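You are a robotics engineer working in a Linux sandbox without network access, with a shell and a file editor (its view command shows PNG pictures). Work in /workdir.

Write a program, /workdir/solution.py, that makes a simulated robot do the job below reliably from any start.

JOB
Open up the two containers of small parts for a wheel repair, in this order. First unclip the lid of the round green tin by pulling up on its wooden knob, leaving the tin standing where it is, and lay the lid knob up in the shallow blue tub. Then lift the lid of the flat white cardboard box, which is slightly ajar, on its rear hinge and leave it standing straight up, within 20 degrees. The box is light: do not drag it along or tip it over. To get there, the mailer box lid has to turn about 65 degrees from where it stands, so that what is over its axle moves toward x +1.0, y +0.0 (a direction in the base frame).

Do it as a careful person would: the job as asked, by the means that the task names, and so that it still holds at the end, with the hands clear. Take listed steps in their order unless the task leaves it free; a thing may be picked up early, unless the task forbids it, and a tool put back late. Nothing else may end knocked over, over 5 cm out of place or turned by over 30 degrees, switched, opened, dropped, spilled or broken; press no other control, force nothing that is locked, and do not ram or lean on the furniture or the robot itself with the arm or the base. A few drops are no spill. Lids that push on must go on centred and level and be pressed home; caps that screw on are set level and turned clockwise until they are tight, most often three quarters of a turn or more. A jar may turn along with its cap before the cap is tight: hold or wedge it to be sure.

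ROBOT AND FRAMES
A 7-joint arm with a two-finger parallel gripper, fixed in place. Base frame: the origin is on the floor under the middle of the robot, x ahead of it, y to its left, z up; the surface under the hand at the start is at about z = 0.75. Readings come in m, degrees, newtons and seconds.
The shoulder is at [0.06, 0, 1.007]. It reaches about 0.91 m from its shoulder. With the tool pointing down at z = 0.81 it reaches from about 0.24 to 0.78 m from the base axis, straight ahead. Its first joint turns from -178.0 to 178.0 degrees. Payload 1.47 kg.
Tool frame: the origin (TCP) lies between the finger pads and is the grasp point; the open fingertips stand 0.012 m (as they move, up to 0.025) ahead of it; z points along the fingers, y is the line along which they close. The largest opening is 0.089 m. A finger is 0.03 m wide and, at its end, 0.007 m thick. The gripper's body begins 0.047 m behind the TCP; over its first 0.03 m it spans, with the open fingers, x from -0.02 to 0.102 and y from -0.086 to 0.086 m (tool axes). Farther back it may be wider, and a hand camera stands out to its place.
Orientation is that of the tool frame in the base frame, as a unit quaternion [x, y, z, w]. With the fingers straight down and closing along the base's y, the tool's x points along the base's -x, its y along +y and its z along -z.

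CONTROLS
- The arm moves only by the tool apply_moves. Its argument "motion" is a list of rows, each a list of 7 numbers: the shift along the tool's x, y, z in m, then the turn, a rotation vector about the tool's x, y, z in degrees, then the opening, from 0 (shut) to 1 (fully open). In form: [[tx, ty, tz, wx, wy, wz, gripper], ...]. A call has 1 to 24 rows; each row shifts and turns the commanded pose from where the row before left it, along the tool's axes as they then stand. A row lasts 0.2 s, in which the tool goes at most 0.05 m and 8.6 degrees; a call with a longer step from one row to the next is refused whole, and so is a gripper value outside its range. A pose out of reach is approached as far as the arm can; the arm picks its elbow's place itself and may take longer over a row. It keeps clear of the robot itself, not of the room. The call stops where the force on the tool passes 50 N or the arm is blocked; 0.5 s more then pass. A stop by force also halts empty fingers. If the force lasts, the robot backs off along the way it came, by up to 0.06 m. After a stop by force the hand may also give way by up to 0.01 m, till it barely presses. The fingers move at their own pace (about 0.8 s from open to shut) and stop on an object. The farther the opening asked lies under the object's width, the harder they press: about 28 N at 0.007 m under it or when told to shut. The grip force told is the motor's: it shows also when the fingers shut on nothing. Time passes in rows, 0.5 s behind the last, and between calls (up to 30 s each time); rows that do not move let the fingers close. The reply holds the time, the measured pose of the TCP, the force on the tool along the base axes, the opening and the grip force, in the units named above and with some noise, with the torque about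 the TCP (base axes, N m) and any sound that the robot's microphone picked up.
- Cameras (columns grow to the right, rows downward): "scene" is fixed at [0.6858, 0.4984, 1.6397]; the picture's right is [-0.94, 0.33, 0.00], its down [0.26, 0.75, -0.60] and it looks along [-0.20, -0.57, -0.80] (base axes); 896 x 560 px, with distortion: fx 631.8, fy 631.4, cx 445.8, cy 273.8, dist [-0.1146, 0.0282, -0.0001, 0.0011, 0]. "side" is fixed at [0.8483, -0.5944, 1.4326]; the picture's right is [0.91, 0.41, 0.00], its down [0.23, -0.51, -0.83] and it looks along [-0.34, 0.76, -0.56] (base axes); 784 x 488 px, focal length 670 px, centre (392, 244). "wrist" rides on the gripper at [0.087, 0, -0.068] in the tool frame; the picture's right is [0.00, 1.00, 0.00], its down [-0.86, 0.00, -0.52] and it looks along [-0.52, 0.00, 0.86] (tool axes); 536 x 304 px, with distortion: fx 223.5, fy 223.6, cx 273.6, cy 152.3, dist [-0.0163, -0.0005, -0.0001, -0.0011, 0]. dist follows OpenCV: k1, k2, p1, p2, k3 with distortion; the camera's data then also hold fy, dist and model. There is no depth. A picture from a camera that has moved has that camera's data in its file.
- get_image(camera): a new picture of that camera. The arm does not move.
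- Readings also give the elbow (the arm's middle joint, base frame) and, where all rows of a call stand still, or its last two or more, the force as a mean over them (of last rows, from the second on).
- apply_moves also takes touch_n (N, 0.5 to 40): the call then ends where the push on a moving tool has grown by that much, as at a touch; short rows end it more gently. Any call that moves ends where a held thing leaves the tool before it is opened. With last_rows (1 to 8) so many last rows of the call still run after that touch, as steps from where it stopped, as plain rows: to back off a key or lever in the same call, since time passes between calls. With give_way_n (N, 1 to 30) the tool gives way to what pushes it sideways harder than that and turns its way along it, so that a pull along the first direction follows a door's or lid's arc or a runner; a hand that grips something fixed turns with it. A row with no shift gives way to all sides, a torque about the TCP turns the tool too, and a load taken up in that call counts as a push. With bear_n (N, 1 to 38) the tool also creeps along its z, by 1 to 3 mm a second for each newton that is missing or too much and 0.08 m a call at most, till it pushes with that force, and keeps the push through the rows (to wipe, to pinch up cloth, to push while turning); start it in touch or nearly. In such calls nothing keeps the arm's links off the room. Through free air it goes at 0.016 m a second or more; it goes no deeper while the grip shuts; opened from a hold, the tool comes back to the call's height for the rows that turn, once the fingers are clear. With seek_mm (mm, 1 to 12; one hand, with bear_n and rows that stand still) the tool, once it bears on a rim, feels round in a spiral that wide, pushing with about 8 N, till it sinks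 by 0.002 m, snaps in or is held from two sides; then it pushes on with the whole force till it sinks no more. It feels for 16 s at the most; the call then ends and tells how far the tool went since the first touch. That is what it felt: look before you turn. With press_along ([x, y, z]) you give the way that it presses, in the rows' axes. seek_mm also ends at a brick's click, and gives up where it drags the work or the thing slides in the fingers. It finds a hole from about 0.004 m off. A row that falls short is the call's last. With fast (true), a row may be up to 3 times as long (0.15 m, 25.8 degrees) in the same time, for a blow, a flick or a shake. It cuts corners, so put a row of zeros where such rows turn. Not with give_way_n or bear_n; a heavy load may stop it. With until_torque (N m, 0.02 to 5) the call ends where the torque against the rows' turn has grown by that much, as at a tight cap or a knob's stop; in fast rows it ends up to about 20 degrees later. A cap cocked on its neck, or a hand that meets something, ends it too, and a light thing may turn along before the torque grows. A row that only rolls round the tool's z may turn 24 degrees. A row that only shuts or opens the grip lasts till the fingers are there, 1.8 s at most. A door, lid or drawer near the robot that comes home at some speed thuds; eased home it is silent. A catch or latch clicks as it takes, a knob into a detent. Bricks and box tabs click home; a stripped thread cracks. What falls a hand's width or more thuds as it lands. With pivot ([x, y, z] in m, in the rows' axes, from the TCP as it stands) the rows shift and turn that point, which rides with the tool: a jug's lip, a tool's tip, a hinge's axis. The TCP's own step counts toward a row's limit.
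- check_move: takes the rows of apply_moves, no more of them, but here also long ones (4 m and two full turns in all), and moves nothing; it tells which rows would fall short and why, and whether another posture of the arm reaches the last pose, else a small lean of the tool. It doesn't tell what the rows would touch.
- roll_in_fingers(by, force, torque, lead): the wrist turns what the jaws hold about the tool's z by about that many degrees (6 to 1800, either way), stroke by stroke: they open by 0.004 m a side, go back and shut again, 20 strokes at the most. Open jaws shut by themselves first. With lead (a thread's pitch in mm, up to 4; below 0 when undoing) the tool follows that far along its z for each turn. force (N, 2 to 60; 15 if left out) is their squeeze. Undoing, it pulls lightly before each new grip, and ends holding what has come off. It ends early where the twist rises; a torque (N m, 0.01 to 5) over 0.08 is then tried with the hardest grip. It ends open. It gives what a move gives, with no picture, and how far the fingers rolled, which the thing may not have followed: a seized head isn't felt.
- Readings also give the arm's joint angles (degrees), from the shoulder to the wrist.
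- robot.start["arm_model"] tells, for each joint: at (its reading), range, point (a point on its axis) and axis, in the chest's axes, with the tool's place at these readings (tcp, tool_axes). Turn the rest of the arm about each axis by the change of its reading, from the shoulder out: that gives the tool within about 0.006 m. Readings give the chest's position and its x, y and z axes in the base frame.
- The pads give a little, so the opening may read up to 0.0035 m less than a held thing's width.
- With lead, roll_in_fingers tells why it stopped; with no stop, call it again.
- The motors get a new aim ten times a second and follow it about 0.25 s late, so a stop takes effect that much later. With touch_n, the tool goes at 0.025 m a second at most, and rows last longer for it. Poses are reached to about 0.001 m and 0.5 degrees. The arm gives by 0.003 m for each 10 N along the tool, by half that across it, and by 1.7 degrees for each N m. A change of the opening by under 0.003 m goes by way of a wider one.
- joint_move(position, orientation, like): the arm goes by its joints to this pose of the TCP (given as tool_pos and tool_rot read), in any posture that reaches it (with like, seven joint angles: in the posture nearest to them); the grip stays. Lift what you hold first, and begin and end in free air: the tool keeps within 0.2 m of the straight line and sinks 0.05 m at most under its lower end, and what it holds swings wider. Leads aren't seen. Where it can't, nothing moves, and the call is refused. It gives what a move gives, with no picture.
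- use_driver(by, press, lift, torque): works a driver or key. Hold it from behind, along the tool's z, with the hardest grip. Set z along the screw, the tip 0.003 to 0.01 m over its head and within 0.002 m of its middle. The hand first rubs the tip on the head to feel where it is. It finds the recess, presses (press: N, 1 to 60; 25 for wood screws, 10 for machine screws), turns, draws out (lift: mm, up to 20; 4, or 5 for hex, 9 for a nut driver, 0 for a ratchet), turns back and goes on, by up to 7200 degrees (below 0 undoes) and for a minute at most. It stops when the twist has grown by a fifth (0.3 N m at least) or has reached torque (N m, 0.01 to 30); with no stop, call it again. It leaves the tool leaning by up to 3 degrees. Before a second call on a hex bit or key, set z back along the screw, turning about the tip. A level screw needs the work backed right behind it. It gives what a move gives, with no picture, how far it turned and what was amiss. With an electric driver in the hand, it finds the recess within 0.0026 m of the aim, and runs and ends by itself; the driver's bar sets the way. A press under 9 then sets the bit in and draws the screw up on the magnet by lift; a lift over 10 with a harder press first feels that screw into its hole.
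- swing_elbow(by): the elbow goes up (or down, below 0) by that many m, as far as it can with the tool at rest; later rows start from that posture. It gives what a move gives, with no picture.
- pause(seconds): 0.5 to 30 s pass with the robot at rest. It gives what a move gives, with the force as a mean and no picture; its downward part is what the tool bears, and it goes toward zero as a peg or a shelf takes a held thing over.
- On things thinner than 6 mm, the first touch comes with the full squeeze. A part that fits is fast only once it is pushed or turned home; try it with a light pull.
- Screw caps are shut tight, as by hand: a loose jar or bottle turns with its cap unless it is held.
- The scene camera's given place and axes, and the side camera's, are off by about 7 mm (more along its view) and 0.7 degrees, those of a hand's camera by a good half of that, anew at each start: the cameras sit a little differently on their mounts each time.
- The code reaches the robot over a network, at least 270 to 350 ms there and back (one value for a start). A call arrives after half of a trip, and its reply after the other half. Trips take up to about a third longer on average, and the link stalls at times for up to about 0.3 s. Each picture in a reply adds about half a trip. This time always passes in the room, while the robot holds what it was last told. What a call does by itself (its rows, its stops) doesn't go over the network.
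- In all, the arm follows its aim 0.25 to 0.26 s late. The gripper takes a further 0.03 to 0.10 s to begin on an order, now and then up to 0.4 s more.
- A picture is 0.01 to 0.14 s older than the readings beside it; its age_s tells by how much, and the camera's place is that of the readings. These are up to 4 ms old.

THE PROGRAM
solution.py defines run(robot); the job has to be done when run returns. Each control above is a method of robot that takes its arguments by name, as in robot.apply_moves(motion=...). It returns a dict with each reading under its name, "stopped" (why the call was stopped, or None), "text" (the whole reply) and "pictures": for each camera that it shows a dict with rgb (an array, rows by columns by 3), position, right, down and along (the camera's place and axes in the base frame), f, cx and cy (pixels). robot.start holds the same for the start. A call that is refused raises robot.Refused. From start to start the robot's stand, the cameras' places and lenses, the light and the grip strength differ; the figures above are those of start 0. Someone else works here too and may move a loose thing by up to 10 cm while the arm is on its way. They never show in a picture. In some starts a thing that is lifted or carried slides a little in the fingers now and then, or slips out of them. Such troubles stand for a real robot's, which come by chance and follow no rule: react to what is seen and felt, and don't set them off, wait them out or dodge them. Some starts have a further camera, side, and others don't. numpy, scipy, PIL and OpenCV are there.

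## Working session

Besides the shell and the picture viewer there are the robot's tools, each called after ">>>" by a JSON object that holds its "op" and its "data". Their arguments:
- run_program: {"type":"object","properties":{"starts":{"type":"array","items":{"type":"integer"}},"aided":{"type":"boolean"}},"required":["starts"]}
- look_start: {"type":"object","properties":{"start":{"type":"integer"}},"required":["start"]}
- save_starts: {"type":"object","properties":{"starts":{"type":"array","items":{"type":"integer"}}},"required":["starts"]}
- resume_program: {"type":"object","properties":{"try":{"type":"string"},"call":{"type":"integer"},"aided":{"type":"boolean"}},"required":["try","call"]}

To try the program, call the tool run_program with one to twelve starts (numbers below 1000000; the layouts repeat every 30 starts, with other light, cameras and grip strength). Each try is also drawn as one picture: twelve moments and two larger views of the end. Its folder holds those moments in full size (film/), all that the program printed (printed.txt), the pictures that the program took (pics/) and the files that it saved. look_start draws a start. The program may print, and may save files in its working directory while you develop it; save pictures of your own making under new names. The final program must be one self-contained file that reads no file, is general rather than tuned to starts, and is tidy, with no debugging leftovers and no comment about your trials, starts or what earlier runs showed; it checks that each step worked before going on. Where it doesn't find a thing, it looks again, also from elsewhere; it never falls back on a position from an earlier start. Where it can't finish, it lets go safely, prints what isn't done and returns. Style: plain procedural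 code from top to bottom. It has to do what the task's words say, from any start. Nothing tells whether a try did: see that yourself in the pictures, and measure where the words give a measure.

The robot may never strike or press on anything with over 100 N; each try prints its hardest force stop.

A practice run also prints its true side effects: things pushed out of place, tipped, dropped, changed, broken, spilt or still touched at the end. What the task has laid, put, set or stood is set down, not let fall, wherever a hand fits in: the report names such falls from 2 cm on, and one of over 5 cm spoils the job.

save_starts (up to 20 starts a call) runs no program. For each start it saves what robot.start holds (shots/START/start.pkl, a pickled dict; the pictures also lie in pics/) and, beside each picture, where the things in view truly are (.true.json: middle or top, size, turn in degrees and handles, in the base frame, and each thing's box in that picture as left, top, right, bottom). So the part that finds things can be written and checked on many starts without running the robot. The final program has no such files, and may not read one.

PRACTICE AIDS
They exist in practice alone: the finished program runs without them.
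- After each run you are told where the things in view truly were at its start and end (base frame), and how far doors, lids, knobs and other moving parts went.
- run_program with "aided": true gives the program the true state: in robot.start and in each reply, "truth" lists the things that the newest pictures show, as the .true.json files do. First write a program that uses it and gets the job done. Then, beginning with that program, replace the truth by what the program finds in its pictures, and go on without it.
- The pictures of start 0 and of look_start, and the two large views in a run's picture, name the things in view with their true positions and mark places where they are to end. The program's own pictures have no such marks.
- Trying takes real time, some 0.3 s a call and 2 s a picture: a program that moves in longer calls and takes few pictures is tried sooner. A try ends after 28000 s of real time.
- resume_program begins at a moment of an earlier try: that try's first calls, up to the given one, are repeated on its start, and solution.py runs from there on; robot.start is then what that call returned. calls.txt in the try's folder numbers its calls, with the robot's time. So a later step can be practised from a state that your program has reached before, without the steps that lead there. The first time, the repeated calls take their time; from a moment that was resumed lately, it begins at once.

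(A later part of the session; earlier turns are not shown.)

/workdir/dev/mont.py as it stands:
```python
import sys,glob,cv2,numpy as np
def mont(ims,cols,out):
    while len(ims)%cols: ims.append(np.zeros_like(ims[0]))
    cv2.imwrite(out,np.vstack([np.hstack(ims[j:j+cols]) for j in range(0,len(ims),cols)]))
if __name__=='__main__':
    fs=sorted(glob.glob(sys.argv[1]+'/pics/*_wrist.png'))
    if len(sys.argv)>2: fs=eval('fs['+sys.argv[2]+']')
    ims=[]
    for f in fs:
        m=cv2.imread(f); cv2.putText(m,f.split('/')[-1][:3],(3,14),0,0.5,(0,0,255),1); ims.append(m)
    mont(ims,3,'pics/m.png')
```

>>> {"op": "run_program", "data": {"starts": [4311,4312,4313,4314,4315,4316,4317,4318,4319,4320,4321,4322]}}

```text
start 4311: the program ran to its end; ended at 123 s after 70 calls; force stops 0; side effects: none; picture: runs/019_start4311/film.png
truly, at the start (base frame, m): screw tin middle [0.45, 0.3, 0.77], turned -90.0 degrees; mailer box lid middle [0.815, 0.031, 0.812], turned to 25.0 degrees (shut 0.0, open 170.0); orange ball middle [0.575, 0.03, 0.785], turned -90.0 degrees; parts dish middle [0.575, 0.03, 0.767], turned -90.0 degrees; blue spare wheel middle [0.56, 0.165, 0.758], turned -90.0 degrees; lid middle [0.45, 0.3, 0.798], turned -90.0 degrees; wheel brush middle [0.57, -0.075, 0.767], turned -10.0 degrees; white spare wheel middle [0.585, 0.24, 0.758], turned -90.0 degrees; red spare wheel middle [0.59, -0.16, 0.758], turned -90.0 degrees
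truly, at the end (base frame, m): screw tin middle [0.45, 0.3, 0.77], turned -90.0 degrees; mailer box lid middle [0.88, 0.031, 0.855], turned to 91.8 degrees (shut 0.0, open 170.0); orange ball middle [0.575, 0.03, 0.785], turned -90.0 degrees; parts dish middle [0.575, 0.03, 0.767], turned -90.0 degrees; wheel brush middle [0.57, -0.075, 0.767], turned -10.0 degrees; blue spare wheel middle [0.56, 0.165, 0.758], turned -90.0 degrees; o-ring middle [0.794, 0.007, 0.753], turned -90.0 degrees; o-ring middle [0.797, 0.06, 0.753], turned -90.0 degrees; o-ring middle [0.802, 0.032, 0.753], turned -90.0 degrees; mailer box middle [0.824, 0.031, 0.767], turned -90.0 degrees; red spare wheel middle [0.59, -0.16, 0.758], turned -90.0 degrees; o-ring middle [0.837, 0.05, 0.753], turned -90.0 degrees; o-ring middle [0.847, 0.015, 0.753], turned -90.0 degrees; white spare wheel middle [0.585, 0.24, 0.758], turned -90.0 degrees; wood offcut middle [0.703, -0.19, 0.751], turned -50.0 degrees; stubby screwdriver middle [0.67, 0.28, 0.766], turned -80.0 degrees
truly, parts that move: mailer box lid turns from 0 (shut) to 170 (open) degrees: 25 at the start, 25 to 91.8 on the way, 91.8 at the end; charger start button slides from 0 (shut) to 2 (open) mm: -0 at the start, -0 to -0 on the way, -0 at the end; stand arm turns from 0 (shut) to 90 (open) degrees: 0 at the start, 0 to 0 on the way, 0 at the end; bench scale tare button slides from 0 (shut) to 2 (open) mm: -0 at the start, -0 to -0 on the way, -0 at the end
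Done: lay the tin's lid in the tub.
Done: stand the box's lid upright.

start 4312: the program ran to its end; ended at 132 s after 70 calls; force stops 0; side effects: none; picture: runs/019_start4312/film.png
truly, at the start (base frame, m): screw tin middle [0.4, 0.35, 0.77], turned -90.0 degrees; mailer box lid middle [0.765, 0.081, 0.812], turned to 25.0 degrees (shut 0.0, open 170.0); orange ball middle [0.525, 0.08, 0.785], turned -90.0 degrees; wheel brush middle [0.52, -0.025, 0.767], turned -10.0 degrees; parts dish middle [0.525, 0.08, 0.767], turned -90.0 degrees; red spare wheel middle [0.54, -0.11, 0.758], turned -90.0 degrees; blue spare wheel middle [0.51, 0.215, 0.758], turned -90.0 degrees; spare battery pack middle [0.525, -0.265, 0.763], turned -66.0 degrees; wood offcut middle [0.653, -0.14, 0.751], turned -50.0 degrees; lid middle [0.4, 0.35, 0.798], turned -90.0 degrees; white spare wheel middle [0.535, 0.29, 0.758], turned -90.0 degrees; hex key middle [0.63, -0.22, 0.752], turned -85.0 degrees
truly, at the end (base frame, m): screw tin middle [0.399, 0.35, 0.77], turned -90.0 degrees; mailer box lid middle [0.83, 0.081, 0.855], turned to 91.8 degrees (shut 0.0, open 170.0); orange ball middle [0.525, 0.08, 0.785], turned -90.0 degrees; parts dish middle [0.525, 0.08, 0.767], turned -90.0 degrees; wheel brush middle [0.52, -0.025, 0.767], turned -10.0 degrees; blue spare wheel middle [0.51, 0.215, 0.758], turned -90.0 degrees; o-ring middle [0.744, 0.057, 0.753], turned -90.0 degrees; o-ring middle [0.747, 0.11, 0.753], turned -90.0 degrees; o-ring middle [0.752, 0.082, 0.753], turned -90.0 degrees; mailer box middle [0.774, 0.081, 0.767], turned -90.0 degrees; red spare wheel middle [0.54, -0.11, 0.758], turned -90.0 degrees; o-ring middle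 [0.787, 0.1, 0.753], turned -90.0 degrees; o-ring middle [0.797, 0.065, 0.753], turned -90.0 degrees; white spare wheel middle [0.535, 0.29, 0.758], turned -90.0 degrees; wood offcut middle [0.653, -0.14, 0.751], turned -50.0 degrees; stubby screwdriver middle [0.62, 0.33, 0.766], turned -80.0 degrees
truly, parts that move: mailer box lid turns from 0 (shut) to 170 (open) degrees: 25 at the start, 25 to 91.8 on the way, 91.8 at the end; charger start button slides from 0 (shut) to 2 (open) mm: -0 at the start, -0 to -0 on the way, -0 at the end; stand arm turns from 0 (shut) to 90 (open) degrees: 0 at the start, 0 to 0 on the way, 0 at the end; bench scale tare button slides from 0 (shut) to 2 (open) mm: -0 at the start, -0 to -0 on the way, -0 at the end
Done: lay the tin's lid in the tub.
Done: stand the box's lid upright.

start 4313: the program ran to its end; ended at 132 s after 70 calls; force stops 0; side effects: none; picture: runs/019_start4313/film.png
truly, at the start (base frame, m): screw tin middle [0.4, 0.3, 0.77], turned -90.0 degrees; mailer box lid middle [0.765, 0.031, 0.812], turned to 25.0 degrees (shut 0.0, open 170.0); spare battery pack middle [0.525, -0.315, 0.763], turned -66.0 degrees; charger start button middle [0.533, -0.489, 0.785], slid to -0.0 (shut 0.0, open 0.002); pack charger middle [0.562, -0.45, 0.774], turned -90.0 degrees; red spare wheel middle [0.54, -0.16, 0.758], turned -90.0 degrees; hex key middle [0.63, -0.27, 0.752], turned -85.0 degrees; wood offcut middle [0.631, -0.353, 0.751], turned -90.0 degrees; wheel brush middle [0.52, -0.075, 0.767], turned -10.0 degrees; motor lead middle [0.491, -0.543, 0.751], turned -65.0 degrees; wood offcut middle [0.653, -0.19, 0.751], turned -50.0 degrees; pack charger plug middle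 [0.69, -0.61, 0.835], turned -90.0 degrees
truly, at the end (base frame, m): screw tin middle [0.399, 0.3, 0.77], turned -90.0 degrees; mailer box lid middle [0.828, 0.031, 0.855], turned to 90.8 degrees (shut 0.0, open 170.0); orange ball middle [0.525, 0.03, 0.785], turned -90.0 degrees; parts dish middle [0.525, 0.03, 0.767], turned -90.0 degrees; wheel brush middle [0.52, -0.075, 0.767], turned -10.0 degrees; blue spare wheel middle [0.51, 0.165, 0.758], turned -90.0 degrees; o-ring middle [0.743, 0.007, 0.753], turned -90.0 degrees; o-ring middle [0.746, 0.06, 0.753], turned -90.0 degrees; o-ring middle [0.751, 0.032, 0.753], turned -90.0 degrees; mailer box middle [0.773, 0.031, 0.767], turned -90.0 degrees; red spare wheel middle [0.54, -0.16, 0.758], turned -90.0 degrees; o-ring middle [0.786, 0.05, 0.753], turned -90.0 degrees; o-ring middle [0.796, 0.015, 0.753], turned -90.0 degrees; white spare wheel middle [0.535, 0.24, 0.758], turned -90.0 degrees; wood offcut middle [0.653, -0.19, 0.751], turned -50.0 degrees; stubby screwdriver middle [0.62, 0.28, 0.766], turned -80.0 degrees
truly, parts that move: mailer box lid turns from 0 (shut) to 170 (open) degrees: 25 at the start, 25 to 90.8 on the way, 90.8 at the end; charger start button slides from 0 (shut) to 2 (open) mm: -0 at the start, -0 to -0 on the way, -0 at the end; stand arm turns from 0 (shut) to 90 (open) degrees: 0 at the start, 0 to 0 on the way, 0 at the end; bench scale tare button slides from 0 (shut) to 2 (open) mm: -0 at the start, -0 to -0 on the way, -0 at the end
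Done: lay the tin's lid in the tub.
Done: stand the box's lid upright.

start 4314: the program ran to its end; ended at 137 s after 72 calls; force stops 0; side effects: none; picture: runs/019_start4314/film.png
truly, at the start (base frame, m): screw tin middle [0.45, 0.25, 0.77], turned -90.0 degrees; mailer box lid middle [0.815, -0.019, 0.812], turned to 25.0 degrees (shut 0.0, open 170.0); lid middle [0.45, 0.25, 0.798], turned -90.0 degrees; orange ball middle [0.575, -0.02, 0.785], turned -90.0 degrees; blue spare wheel middle [0.56, 0.115, 0.758], turned -90.0 degrees; parts dish middle [0.575, -0.02, 0.767], turned -90.0 degrees; white spare wheel middle [0.585, 0.19, 0.758], turned -90.0 degrees; wheel brush middle [0.57, -0.125, 0.767], turned -10.0 degrees
truly, at the end (base frame, m): screw tin middle [0.449, 0.251, 0.77], turned -90.0 degrees; mailer box lid middle [0.879, -0.019, 0.855], turned to 91.6 degrees (shut 0.0, open 170.0); orange ball middle [0.575, -0.02, 0.785], turned -90.0 degrees; parts dish middle [0.575, -0.02, 0.767], turned -90.0 degrees; wheel brush middle [0.57, -0.125, 0.767], turned -10.0 degrees; blue spare wheel middle [0.56, 0.115, 0.758], turned -90.0 degrees; o-ring middle [0.794, -0.043, 0.753], turned -90.0 degrees; o-ring middle [0.797, 0.01, 0.753], turned -90.0 degrees; o-ring middle [0.802, -0.018, 0.753], turned -90.0 degrees; mailer box middle [0.823, -0.019, 0.767], turned -90.0 degrees; red spare wheel middle [0.59, -0.21, 0.758], turned -90.0 degrees; o-ring middle [0.837, 0.0, 0.753], turned -90.0 degrees; white spare wheel middle [0.585, 0.19, 0.758], turned -90.0 degrees; o-ring middle [0.847, -0.035, 0.753], turned -90.0 degrees; wood offcut middle [0.703, -0.24, 0.751], turned -50.0 degrees; stubby screwdriver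 middle [0.67, 0.23, 0.766], turned -80.0 degrees
truly, parts that move: mailer box lid turns from 0 (shut) to 170 (open) degrees: 25 at the start, 25 to 91.6 on the way, 91.6 at the end; charger start button slides from 0 (shut) to 2 (open) mm: -0 at the start, -0 to -0 on the way, -0 at the end; stand arm turns from 0 (shut) to 90 (open) degrees: 0 at the start, 0 to 0 on the way, 0 at the end; bench scale tare button slides from 0 (shut) to 2 (open) mm: -0 at the start, -0 to -0 on the way, -0 at the end
Done: lay the tin's lid in the tub.
Done: stand the box's lid upright.

start 4315: the program ran to its end; ended at 133 s after 75 calls; force stops 0; side effects: none; picture: runs/019_start4315/film.png
truly, at the start (base frame, m): screw tin middle [0.45, 0.3, 0.77], turned -90.0 degrees; mailer box lid middle [0.815, 0.031, 0.812], turned to 25.0 degrees (shut 0.0, open 170.0); lid middle [0.45, 0.3, 0.798], turned -90.0 degrees
truly, at the end (base frame, m): screw tin middle [0.451, 0.298, 0.77], turned -90.0 degrees; mailer box lid middle [0.88, 0.031, 0.855], turned to 92.5 degrees (shut 0.0, open 170.0); orange ball middle [0.575, 0.03, 0.785], turned -90.0 degrees; parts dish middle [0.575, 0.03, 0.767], turned -90.0 degrees; wheel brush middle [0.57, -0.075, 0.767], turned -10.0 degrees; blue spare wheel middle [0.56, 0.165, 0.758], turned -90.0 degrees; o-ring middle [0.794, 0.007, 0.753], turned -90.0 degrees; o-ring middle [0.797, 0.06, 0.753], turned -90.0 degrees; o-ring middle [0.802, 0.032, 0.753], turned -90.0 degrees; mailer box middle [0.823, 0.031, 0.767], turned -90.0 degrees; red spare wheel middle [0.59, -0.16, 0.758], turned -90.0 degrees; o-ring middle [0.837, 0.05, 0.753], turned -90.0 degrees; o-ring middle [0.847, 0.015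, 0.753], turned -90.0 degrees; white spare wheel middle [0.585, 0.24, 0.758], turned -90.0 degrees; wood offcut middle [0.703, -0.19, 0.751], turned -50.0 degrees; stubby screwdriver middle [0.67, 0.28, 0.766], turned -80.0 degrees
truly, parts that move: mailer box lid turns from 0 (shut) to 170 (open) degrees: 25 at the start, 25 to 92.5 on the way, 92.5 at the end; charger start button slides from 0 (shut) to 2 (open) mm: -0 at the start, -0 to -0 on the way, -0 at the end; stand arm turns from 0 (shut) to 90 (open) degrees: 0 at the start, 0 to 0 on the way, 0 at the end; bench scale tare button slides from 0 (shut) to 2 (open) mm: -0 at the start, -0 to -0 on the way, -0 at the end
Done: lay the tin's lid in the tub.
Done: stand the box's lid upright.

start 4316: the program ran to its end; ended at 126 s after 72 calls; force stops 0; side effects: none; picture: runs/019_start4316/film.png
truly, at the start (base frame, m): screw tin middle [0.4, 0.35, 0.77], turned -90.0 degrees; mailer box lid middle [0.765, 0.081, 0.812], turned to 25.0 degrees (shut 0.0, open 170.0); orange ball middle [0.525, 0.08, 0.785], turned -90.0 degrees; parts dish middle [0.525, 0.08, 0.767], turned -90.0 degrees; blue spare wheel middle [0.51, 0.215, 0.758], turned -90.0 degrees; lid middle [0.4, 0.35, 0.798], turned -90.0 degrees; wheel brush middle [0.52, -0.025, 0.767], turned -10.0 degrees; white spare wheel middle [0.535, 0.29, 0.758], turned -90.0 degrees; red spare wheel middle [0.54, -0.11, 0.758], turned -90.0 degrees; stubby screwdriver middle [0.62, 0.33, 0.766], turned -80.0 degrees
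truly, at the end (base frame, m): screw tin middle [0.401, 0.349, 0.77], turned -90.0 degrees; mailer box lid middle [0.83, 0.081, 0.855], turned to 92.2 degrees (shut 0.0, open 170.0); orange ball middle [0.525, 0.08, 0.785], turned -90.0 degrees; parts dish middle [0.525, 0.08, 0.767], turned -90.0 degrees; wheel brush middle [0.52, -0.025, 0.767], turned -10.0 degrees; blue spare wheel middle [0.51, 0.215, 0.758], turned -90.0 degrees; o-ring middle [0.743, 0.057, 0.753], turned -90.0 degrees; o-ring middle [0.747, 0.11, 0.753], turned -90.0 degrees; o-ring middle [0.751, 0.082, 0.753], turned -90.0 degrees; mailer box middle [0.773, 0.081, 0.767], turned -90.0 degrees; red spare wheel middle [0.54, -0.11, 0.758], turned -90.0 degrees; o-ring middle [0.786, 0.1, 0.753], turned -90.0 degrees; o-ring middle [0.796, 0.065, 0.753], turned -90.0 degrees; white spare wheel middle [0.535, 0.29, 0.758], turned -90.0 degrees; wood offcut middle [0.653, -0.14, 0.751], turned -50.0 degrees; stubby screwdriver middle [0.62, 0.33, 0.766], turned -80.0 degrees
truly, parts that move: mailer box lid turns from 0 (shut) to 170 (open) degrees: 25 at the start, 25 to 92.2 on the way, 92.2 at the end; charger start button slides from 0 (shut) to 2 (open) mm: -0 at the start, -0 to -0 on the way, -0 at the end; stand arm turns from 0 (shut) to 90 (open) degrees: 0 at the start, 0 to 0 on the way, 0 at the end; bench scale tare button slides from 0 (shut) to 2 (open) mm: -0 at the start, -0 to -0 on the way, -0 at the end
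Done: lay the tin's lid in the tub.
Done: stand the box's lid upright.

start 4317: the program ran to its end; ended at 120 s after 70 calls; force stops 0; side effects: none; picture: runs/019_start4317/film.png
truly, at the start (base frame, m): screw tin middle [0.4, 0.3, 0.77], turned -90.0 degrees; mailer box lid middle [0.765, 0.031, 0.812], turned to 25.0 degrees (shut 0.0, open 170.0); wheel brush middle [0.52, -0.075, 0.767], turned -10.0 degrees; orange ball middle [0.525, 0.03, 0.785], turned -90.0 degrees; red spare wheel middle [0.54, -0.16, 0.758], turned -90.0 degrees; parts dish middle [0.525, 0.03, 0.767], turned -90.0 degrees; spare battery pack middle [0.525, -0.315, 0.763], turned -66.0 degrees
truly, at the end (base frame, m): screw tin middle [0.399, 0.301, 0.77], turned -90.0 degrees; mailer box lid middle [0.829, 0.032, 0.855], turned to 91.4 degrees (shut 0.0, open 170.0); orange ball middle [0.525, 0.03, 0.785], turned -90.0 degrees; parts dish middle [0.525, 0.03, 0.767], turned -90.0 degrees; wheel brush middle [0.52, -0.075, 0.767], turned -10.0 degrees; blue spare wheel middle [0.51, 0.165, 0.758], turned -90.0 degrees; o-ring middle [0.744, 0.007, 0.753], turned -90.0 degrees; o-ring middle [0.747, 0.06, 0.753], turned -90.0 degrees; o-ring middle [0.752, 0.032, 0.753], turned -90.0 degrees; mailer box middle [0.773, 0.031, 0.767], turned -90.0 degrees; red spare wheel middle [0.54, -0.16, 0.758], turned -90.0 degrees; o-ring middle [0.787, 0.05, 0.753], turned -90.0 degrees; o-ring middle [0.797, 0.015, 0.753], turned -90.0 degrees; white spare wheel middle [0.535, 0.24, 0.758], turned -90.0 degrees; wood offcut middle [0.653, -0.19, 0.751], turned -50.0 degrees; stubby screwdriver middle [0.62, 0.28, 0.766], turned -80.0 degrees
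truly, parts that move: mailer box lid turns from 0 (shut) to 170 (open) degrees: 25 at the start, 25 to 91.4 on the way, 91.4 at the end; charger start button slides from 0 (shut) to 2 (open) mm: -0 at the start, -0 to -0 on the way, -0 at the end; stand arm turns from 0 (shut) to 90 (open) degrees: 0 at the start, 0 to 0 on the way, 0 at the end; bench scale tare button slides from 0 (shut) to 2 (open) mm: -0 at the start, -0 to -0 on the way, -0 at the end
Done: lay the tin's lid in the tub.
Done: stand the box's lid upright.

start 4318: the program ran to its end; ended at 133 s after 74 calls; force stops 0; side effects: none; picture: runs/019_start4318/film.png
truly, at the start (base frame, m): screw tin middle [0.45, 0.3, 0.77], turned -90.0 degrees; mailer box lid middle [0.815, 0.031, 0.812], turned to 25.0 degrees (shut 0.0, open 170.0); spare battery pack middle [0.575, -0.315, 0.763], turned -66.0 degrees; red spare wheel middle [0.59, -0.16, 0.758], turned -90.0 degrees; wheel brush middle [0.57, -0.075, 0.767], turned -10.0 degrees; charger start button middle [0.583, -0.489, 0.785], slid to -0.0 (shut 0.0, open 0.002); pack charger middle [0.612, -0.45, 0.774], turned -90.0 degrees; hex key middle [0.68, -0.27, 0.752], turned -85.0 degrees
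truly, at the end (base frame, m): screw tin middle [0.45, 0.3, 0.77], turned -90.0 degrees; mailer box lid middle [0.879, 0.031, 0.855], turned to 91.2 degrees (shut 0.0, open 170.0); orange ball middle [0.575, 0.03, 0.785], turned -90.0 degrees; parts dish middle [0.575, 0.03, 0.767], turned -90.0 degrees; wheel brush middle [0.57, -0.075, 0.767], turned -10.0 degrees; blue spare wheel middle [0.56, 0.165, 0.758], turned -90.0 degrees; o-ring middle [0.794, 0.007, 0.753], turned -90.0 degrees; o-ring middle [0.797, 0.06, 0.753], turned -90.0 degrees; o-ring middle [0.802, 0.032, 0.753], turned -90.0 degrees; mailer box middle [0.823, 0.031, 0.767], turned -90.0 degrees; red spare wheel middle [0.59, -0.16, 0.758], turned -90.0 degrees; o-ring middle [0.837, 0.05, 0.753], turned -90.0 degrees; o-ring middle [0.847, 0.015, 0.753], turned -90.0 degrees; white spare wheel middle [0.585, 0.24, 0.758], turned -90.0 degrees; wood offcut middle [0.703, -0.19, 0.751], turned -50.0 degrees; stubby screwdriver middle [0.67, 0.28, 0.766], turned -80.0 degrees
truly, parts that move: mailer box lid turns from 0 (shut) to 170 (open) degrees: 25 at the start, 25 to 91.2 on the way, 91.2 at the end; charger start button slides from 0 (shut) to 2 (open) mm: -0 at the start, -0 to -0 on the way, -0 at the end; stand arm turns from 0 (shut) to 90 (open) degrees: 0 at the start, 0 to 0 on the way, 0 at the end; bench scale tare button slides from 0 (shut) to 2 (open) mm: -0 at the start, -0 to -0 on the way, -0 at the end
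Done: lay the tin's lid in the tub.
Done: stand the box's lid upright.

start 4319: the program ran to its end; ended at 138 s after 72 calls; force stops 0; side effects: none; picture: runs/019_start4319/film.png
truly, at the start (base frame, m): screw tin middle [0.4, 0.35, 0.77], turned -90.0 degrees; mailer box lid middle [0.765, 0.081, 0.812], turned to 25.0 degrees (shut 0.0, open 170.0); lid middle [0.4, 0.35, 0.798], turned -90.0 degrees; brown spare wheel middle [0.61, 0.53, 0.857], turned -90.0 degrees; white spare wheel middle [0.535, 0.29, 0.758], turned -90.0 degrees; blue spare wheel middle [0.51, 0.215, 0.758], turned -90.0 degrees
truly, at the end (base frame, m): screw tin middle [0.401, 0.35, 0.77], turned -90.0 degrees; mailer box lid middle [0.828, 0.081, 0.855], turned to 90.9 degrees (shut 0.0, open 170.0); orange ball middle [0.525, 0.08, 0.785], turned -90.0 degrees; parts dish middle [0.525, 0.08, 0.767], turned -90.0 degrees; wheel brush middle [0.52, -0.025, 0.767], turned -10.0 degrees; blue spare wheel middle [0.51, 0.215, 0.758], turned -90.0 degrees; o-ring middle [0.744, 0.057, 0.753], turned -90.0 degrees; o-ring middle [0.747, 0.11, 0.753], turned -90.0 degrees; o-ring middle [0.752, 0.082, 0.753], turned -90.0 degrees; mailer box middle [0.773, 0.081, 0.767], turned -90.0 degrees; red spare wheel middle [0.54, -0.11, 0.758], turned -90.0 degrees; o-ring middle [0.787, 0.1, 0.753], turned -90.0 degrees; o-ring middle [0.797, 0.065, 0.753], turned -90.0 degrees; white spare wheel middle [0.535, 0.29, 0.758], turned -90.0 degrees; wood offcut middle [0.653, -0.14, 0.751], turned -50.0 degrees; stubby screwdriver middle [0.62, 0.33, 0.766], turned -80.0 degrees
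truly, parts that move: mailer box lid turns from 0 (shut) to 170 (open) degrees: 25 at the start, 25 to 90.9 on the way, 90.9 at the end; charger start button slides from 0 (shut) to 2 (open) mm: -0 at the start, -0 to -0 on the way, -0 at the end; stand arm turns from 0 (shut) to 90 (open) degrees: 0 at the start, 0 to 0 on the way, 0 at the end; bench scale tare button slides from 0 (shut) to 2 (open) mm: -0 at the start, -0 to -0 on the way, -0 at the end
Done: lay the tin's lid in the tub.
Done: stand the box's lid upright.

start 4320: the program ran to its end; ended at 125 s after 72 calls; force stops 0; side effects: none; picture: runs/019_start4320/film.png
truly, at the start (base frame, m): screw tin middle [0.45, 0.25, 0.77], turned -90.0 degrees; mailer box lid middle [0.815, -0.019, 0.812], turned to 25.0 degrees (shut 0.0, open 170.0); lid middle [0.45, 0.25, 0.798], turned -90.0 degrees; blue spare wheel middle [0.56, 0.115, 0.758], turned -90.0 degrees; white spare wheel middle [0.585, 0.19, 0.758], turned -90.0 degrees; brown spare wheel middle [0.66, 0.43, 0.857], turned -90.0 degrees; orange ball middle [0.575, -0.02, 0.785], turned -90.0 degrees; stubby screwdriver middle [0.67, 0.23, 0.766], turned -80.0 degrees; parts dish middle [0.575, -0.02, 0.767], turned -90.0 degrees
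truly, at the end (base frame, m): screw tin middle [0.45, 0.25, 0.77], turned -90.0 degrees; mailer box lid middle [0.88, -0.019, 0.855], turned to 91.9 degrees (shut 0.0, open 170.0); orange ball middle [0.575, -0.02, 0.785], turned -90.0 degrees; parts dish middle [0.575, -0.02, 0.767], turned -90.0 degrees; wheel brush middle [0.57, -0.125, 0.767], turned -10.0 degrees; blue spare wheel middle [0.56, 0.115, 0.758], turned -90.0 degrees; o-ring middle [0.794, -0.043, 0.753], turned -90.0 degrees; o-ring middle [0.797, 0.01, 0.753], turned -90.0 degrees; o-ring middle [0.802, -0.018, 0.753], turned -90.0 degrees; mailer box middle [0.823, -0.019, 0.767], turned -90.0 degrees; red spare wheel middle [0.59, -0.21, 0.758], turned -90.0 degrees; o-ring middle [0.837, 0.0, 0.753], turned -90.0 degrees; o-ring middle [0.847, -0.035, 0.753], turned -90.0 degrees; white spare wheel middle [0.585, 0.19, 0.758], turned -90.0 degrees; wood offcut middle [0.703, -0.24, 0.751], turned -50.0 degrees; stubby screwdriver middle [0.67, 0.23, 0.766], turned -80.0 degrees
truly, parts that move: mailer box lid turns from 0 (shut) to 170 (open) degrees: 25 at the start, 25 to 91.9 on the way, 91.9 at the end; charger start button slides from 0 (shut) to 2 (open) mm: -0 at the start, -0 to -0 on the way, -0 at the end; stand arm turns from 0 (shut) to 90 (open) degrees: 0 at the start, 0 to 0 on the way, 0 at the end; bench scale tare button slides from 0 (shut) to 2 (open) mm: -0 at the start, -0 to -0 on the way, -0 at the end
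Done: lay the tin's lid in the tub.
Done: stand the box's lid upright.

start 4321: the program ran to its end; ended at 127 s after 70 calls; force stops 0; side effects: none; picture: runs/019_start4321/film.png
truly, at the start (base frame, m): screw tin middle [0.45, 0.3, 0.77], turned -90.0 degrees; mailer box lid middle [0.815, 0.031, 0.812], turned to 25.0 degrees (shut 0.0, open 170.0); lid middle [0.45, 0.3, 0.798], turned -90.0 degrees; white spare wheel middle [0.585, 0.24, 0.758], turned -90.0 degrees; blue spare wheel middle [0.56, 0.165, 0.758], turned -90.0 degrees; brown spare wheel middle [0.66, 0.48, 0.857], turned -90.0 degrees; stubby screwdriver middle [0.67, 0.28, 0.766], turned -80.0 degrees; orange ball middle [0.575, 0.03, 0.785], turned -90.0 degrees; parts dish middle [0.575, 0.03, 0.767], turned -90.0 degrees; stand arm middle [0.711, 0.48, 0.826], turned to 0.0 degrees (shut 0.0, open 90.0)
truly, at the end (base frame, m): screw tin middle [0.45, 0.301, 0.77], turned -90.0 degrees; mailer box lid middle [0.881, 0.031, 0.855], turned to 91.7 degrees (shut 0.0, open 170.0); orange ball middle [0.575, 0.03, 0.785], turned -90.0 degrees; parts dish middle [0.575, 0.03, 0.767], turned -90.0 degrees; wheel brush middle [0.57, -0.075, 0.767], turned -10.0 degrees; blue spare wheel middle [0.56, 0.165, 0.758], turned -90.0 degrees; o-ring middle [0.795, 0.007, 0.753], turned -90.0 degrees; o-ring middle [0.798, 0.06, 0.753], turned -90.0 degrees; o-ring middle [0.803, 0.032, 0.753], turned -90.0 degrees; mailer box middle [0.825, 0.031, 0.767], turned -90.0 degrees; red spare wheel middle [0.59, -0.16, 0.758], turned -90.0 degrees; o-ring middle [0.838, 0.05, 0.753], turned -90.0 degrees; o-ring middle [0.848, 0.015, 0.753], turned -90.0 degrees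; white spare wheel middle [0.585, 0.24, 0.758], turned -90.0 degrees; wood offcut middle [0.703, -0.19, 0.751], turned -50.0 degrees; stubby screwdriver middle [0.67, 0.28, 0.766], turned -80.0 degrees
truly, parts that move: mailer box lid turns from 0 (shut) to 170 (open) degrees: 25 at the start, 25 to 91.7 on the way, 91.7 at the end; stand arm turns from 0 (shut) to 90 (open) degrees: 0 at the start, 0 to 0 on the way, 0 at the end; charger start button slides from 0 (shut) to 2 (open) mm: -0 at the start, -0 to -0 on the way, -0 at the end; bench scale tare button slides from 0 (shut) to 2 (open) mm: -0 at the start, -0 to -0 on the way, -0 at the end
Done: lay the tin's lid in the tub.
Done: stand the box's lid upright.

start 4322: the program ran to its end; ended at 132 s after 73 calls; force stops 0; side effects: none; picture: runs/019_start4322/film.png
truly, at the start (base frame, m): screw tin middle [0.4, 0.35, 0.77], turned -90.0 degrees; mailer box lid middle [0.765, 0.081, 0.812], turned to 25.0 degrees (shut 0.0, open 170.0); orange ball middle [0.525, 0.08, 0.785], turned -90.0 degrees; wheel brush middle [0.52, -0.025, 0.767], turned -10.0 degrees; parts dish middle [0.525, 0.08, 0.767], turned -90.0 degrees; red spare wheel middle [0.54, -0.11, 0.758], turned -90.0 degrees; blue spare wheel middle [0.51, 0.215, 0.758], turned -90.0 degrees
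truly, at the end (base frame, m): screw tin middle [0.401, 0.349, 0.77], turned -90.0 degrees; mailer box lid middle [0.832, 0.081, 0.855], turned to 92.8 degrees (shut 0.0, open 170.0); orange ball middle [0.525, 0.08, 0.785], turned -90.0 degrees; parts dish middle [0.525, 0.08, 0.767], turned -90.0 degrees; wheel brush middle [0.52, -0.025, 0.767], turned -10.0 degrees; blue spare wheel middle [0.51, 0.215, 0.758], turned -90.0 degrees; o-ring middle [0.745, 0.057, 0.753], turned -90.0 degrees; o-ring middle [0.748, 0.11, 0.753], turned -90.0 degrees; o-ring middle [0.753, 0.082, 0.753], turned -90.0 degrees; mailer box middle [0.774, 0.081, 0.767], turned -90.0 degrees; red spare wheel middle [0.54, -0.11, 0.758], turned -90.0 degrees; o-ring middle [0.788, 0.1, 0.753], turned -90.0 degrees; o-ring middle [0.798, 0.065, 0.753], turned -90.0 degrees; white spare wheel middle [0.535, 0.29, 0.758], turned -90.0 degrees; wood offcut middle [0.653, -0.14, 0.751], turned -50.0 degrees; stubby screwdriver middle [0.62, 0.33, 0.766], turned -80.0 degrees
truly, parts that move: mailer box lid turns from 0 (shut) to 170 (open) degrees: 25 at the start, 25 to 92.8 on the way, 92.8 at the end; charger start button slides from 0 (shut) to 2 (open) mm: -0 at the start, -0 to -0 on the way, -0 at the end; stand arm turns from 0 (shut) to 90 (open) degrees: 0 at the start, 0 to 0 on the way, 0 at the end; bench scale tare button slides from 0 (shut) to 2 (open) mm: -0 at the start, -0 to -0 on the way, -0 at the end
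Done: lay the tin's lid in the tub.
Done: stand the box's lid upright.
```

```bash
cd /workdir && cat dev/ends.py; ls runs/019_start4315/pics runs/019_start4315/film; cat runs/019_start4315/calls.txt | tr '\n' ';'
```

```text
import sys,glob,cv2,numpy as np
sys.path.insert(0,'dev')
from mont import mont
ims=[]
for d in sorted(sum([glob.glob(a) for a in sys.argv[1:]],[])):
    m=cv2.imread(d+'/film.png')[600:1000,200:640].copy(); cv2.putText(m,d.split('_')[-1],(3,16),0,0.6,(0,0,255),2); ims.append(m)
mont(ims,4,'pics/m.png')
runs/019_start4315/film:
00_0s.png
01_13s.png
02_19s.png
03_33s.png
04_48s.png
05_62s.png
06_71s.png
07_84s.png
08_98s.png
09_110s.png
10_119s.png
11_133s.png

runs/019_start4315/pics:
000_scene.json
000_scene.png
000_side.json
000_side.png
000_wrist.json
000_wrist.png
005_wrist.json
005_wrist.png
007_wrist.json
007_wrist.png
010_wrist.json
010_wrist.png
012_wrist.json
012_wrist.png
016_wrist.json
016_wrist.png
018_wrist.json
018_wrist.png
026_wrist.json
026_wrist.png
034_wrist.json
034_wrist.png
037_wrist.json
037_wrist.png
039_wrist.json
039_wrist.png
044_wrist.json
044_wrist.png
047_wrist.json
047_wrist.png
052_wrist.json
052_wrist.png
055_wrist.json
055_wrist.png
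057_wrist.json
057_wrist.png
060_wrist.json
060_wrist.png
068_wrist.json
068_wrist.png
071_wrist.json
071_wrist.png
073_wrist.json
073_wrist.png
076_wrist.json
076_wrist.png
087_wrist.json
087_wrist.png
090_wrist.json
090_wrist.png
092_wrist.json
092_wrist.png
1 0.9 s apply_moves;2 4.8 s joint_move;3 6.0 s apply_moves;4 6.3 s get_image;5 9.2 s apply_moves;6 9.6 s get_image;7 12.4 s apply_moves;8 12.7 s get_image;9 16.4 s apply_moves;10 16.7 s get_image;11 18.9 s apply_moves;12 21.3 s apply_moves;13 21.7 s get_image;14 23.4 s apply_moves;15 23.7 s get_image;16 25.5 s apply_moves;17 26.5 s apply_moves;18 27.6 s apply_moves;19 29.9 s pause;20 32.9 s apply_moves;21 33.2 s get_image;22 34.5 s apply_moves;23 35.7 s apply_moves;24 37.6 s apply_moves;25 38.8 s apply_moves;26 41.2 s apply_moves;27 43.6 s pause;28 43.9 s get_image;29 47.8 s apply_moves;30 48.1 s get_image;31 50.0 s apply_moves;32 50.3 s get_image;33 55.5 s apply_moves;34 57.0 s apply_moves;35 59.0 s apply_moves;36 59.3 s get_image;37 61.7 s apply_moves;38 62.0 s get_image;39 70.5 s apply_moves;40 72.1 s apply_moves;41 74.5 s apply_moves;42 74.8 s get_image;43 78.0 s apply_moves;44 78.4 s get_image;45 80.9 s apply_moves;46 81.2 s get_image;47 84.2 s apply_moves;48 84.6 s get_image;49 86.0 s apply_moves;50 87.0 s apply_moves;51 88.9 s apply_moves;52 92.3 s apply_moves;53 94.7 s apply_moves;54 97.3 s apply_moves;55 97.6 s get_image;56 101.0 s apply_moves;57 101.3 s get_image;58 103.1 s apply_moves;59 103.4 s get_image;60 106.3 s apply_moves;61 106.6 s get_image;62 108.7 s apply_moves;63 109.7 s apply_moves;64 110.8 s apply_moves;65 113.0 s apply_moves;66 118.6 s apply_moves;67 119.7 s apply_moves;68 122.1 s apply_moves;69 124.7 s apply_moves;70 125.0 s get_image;71 127.5 s apply_moves;72 127.8 s get_image;73 130.4 s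 apply_moves;74 130.7 s get_image;75 133.1 s apply_moves;
```

```bash
cd /workdir && cat > dev/chk.py <<'E'
import sys,glob,cv2,numpy as np
sys.path.insert(0,'dev')
from mont import mont
ims=[]
for d in sorted(sum([glob.glob(a) for a in sys.argv[1:]],[])):
    w=sorted(glob.glob(d+'/pics/*_wrist.png'))
    a=cv2.imread(w[-13])[20:304,120:420]; a=cv2.resize(a,(240,227))
    f=cv2.imread(sorted(glob.glob(d+'/film/*.png'))[-1]); f=cv2.resize(f,(int(227*f.shape[1]/f.shape[0]),227),interpolation=cv2.INTER_AREA)
    m=np.hstack([a,f]); m=cv2.resize(m,(600,227)); cv2.putText(m,d.split('_')[-1],(3,16),0,0.6,(0,0,255),2); ims.append(m)
mont(ims,3,'pics/m.png')
E
python3 dev/chk.py 'runs/019*'
```

```text
(no output)
```

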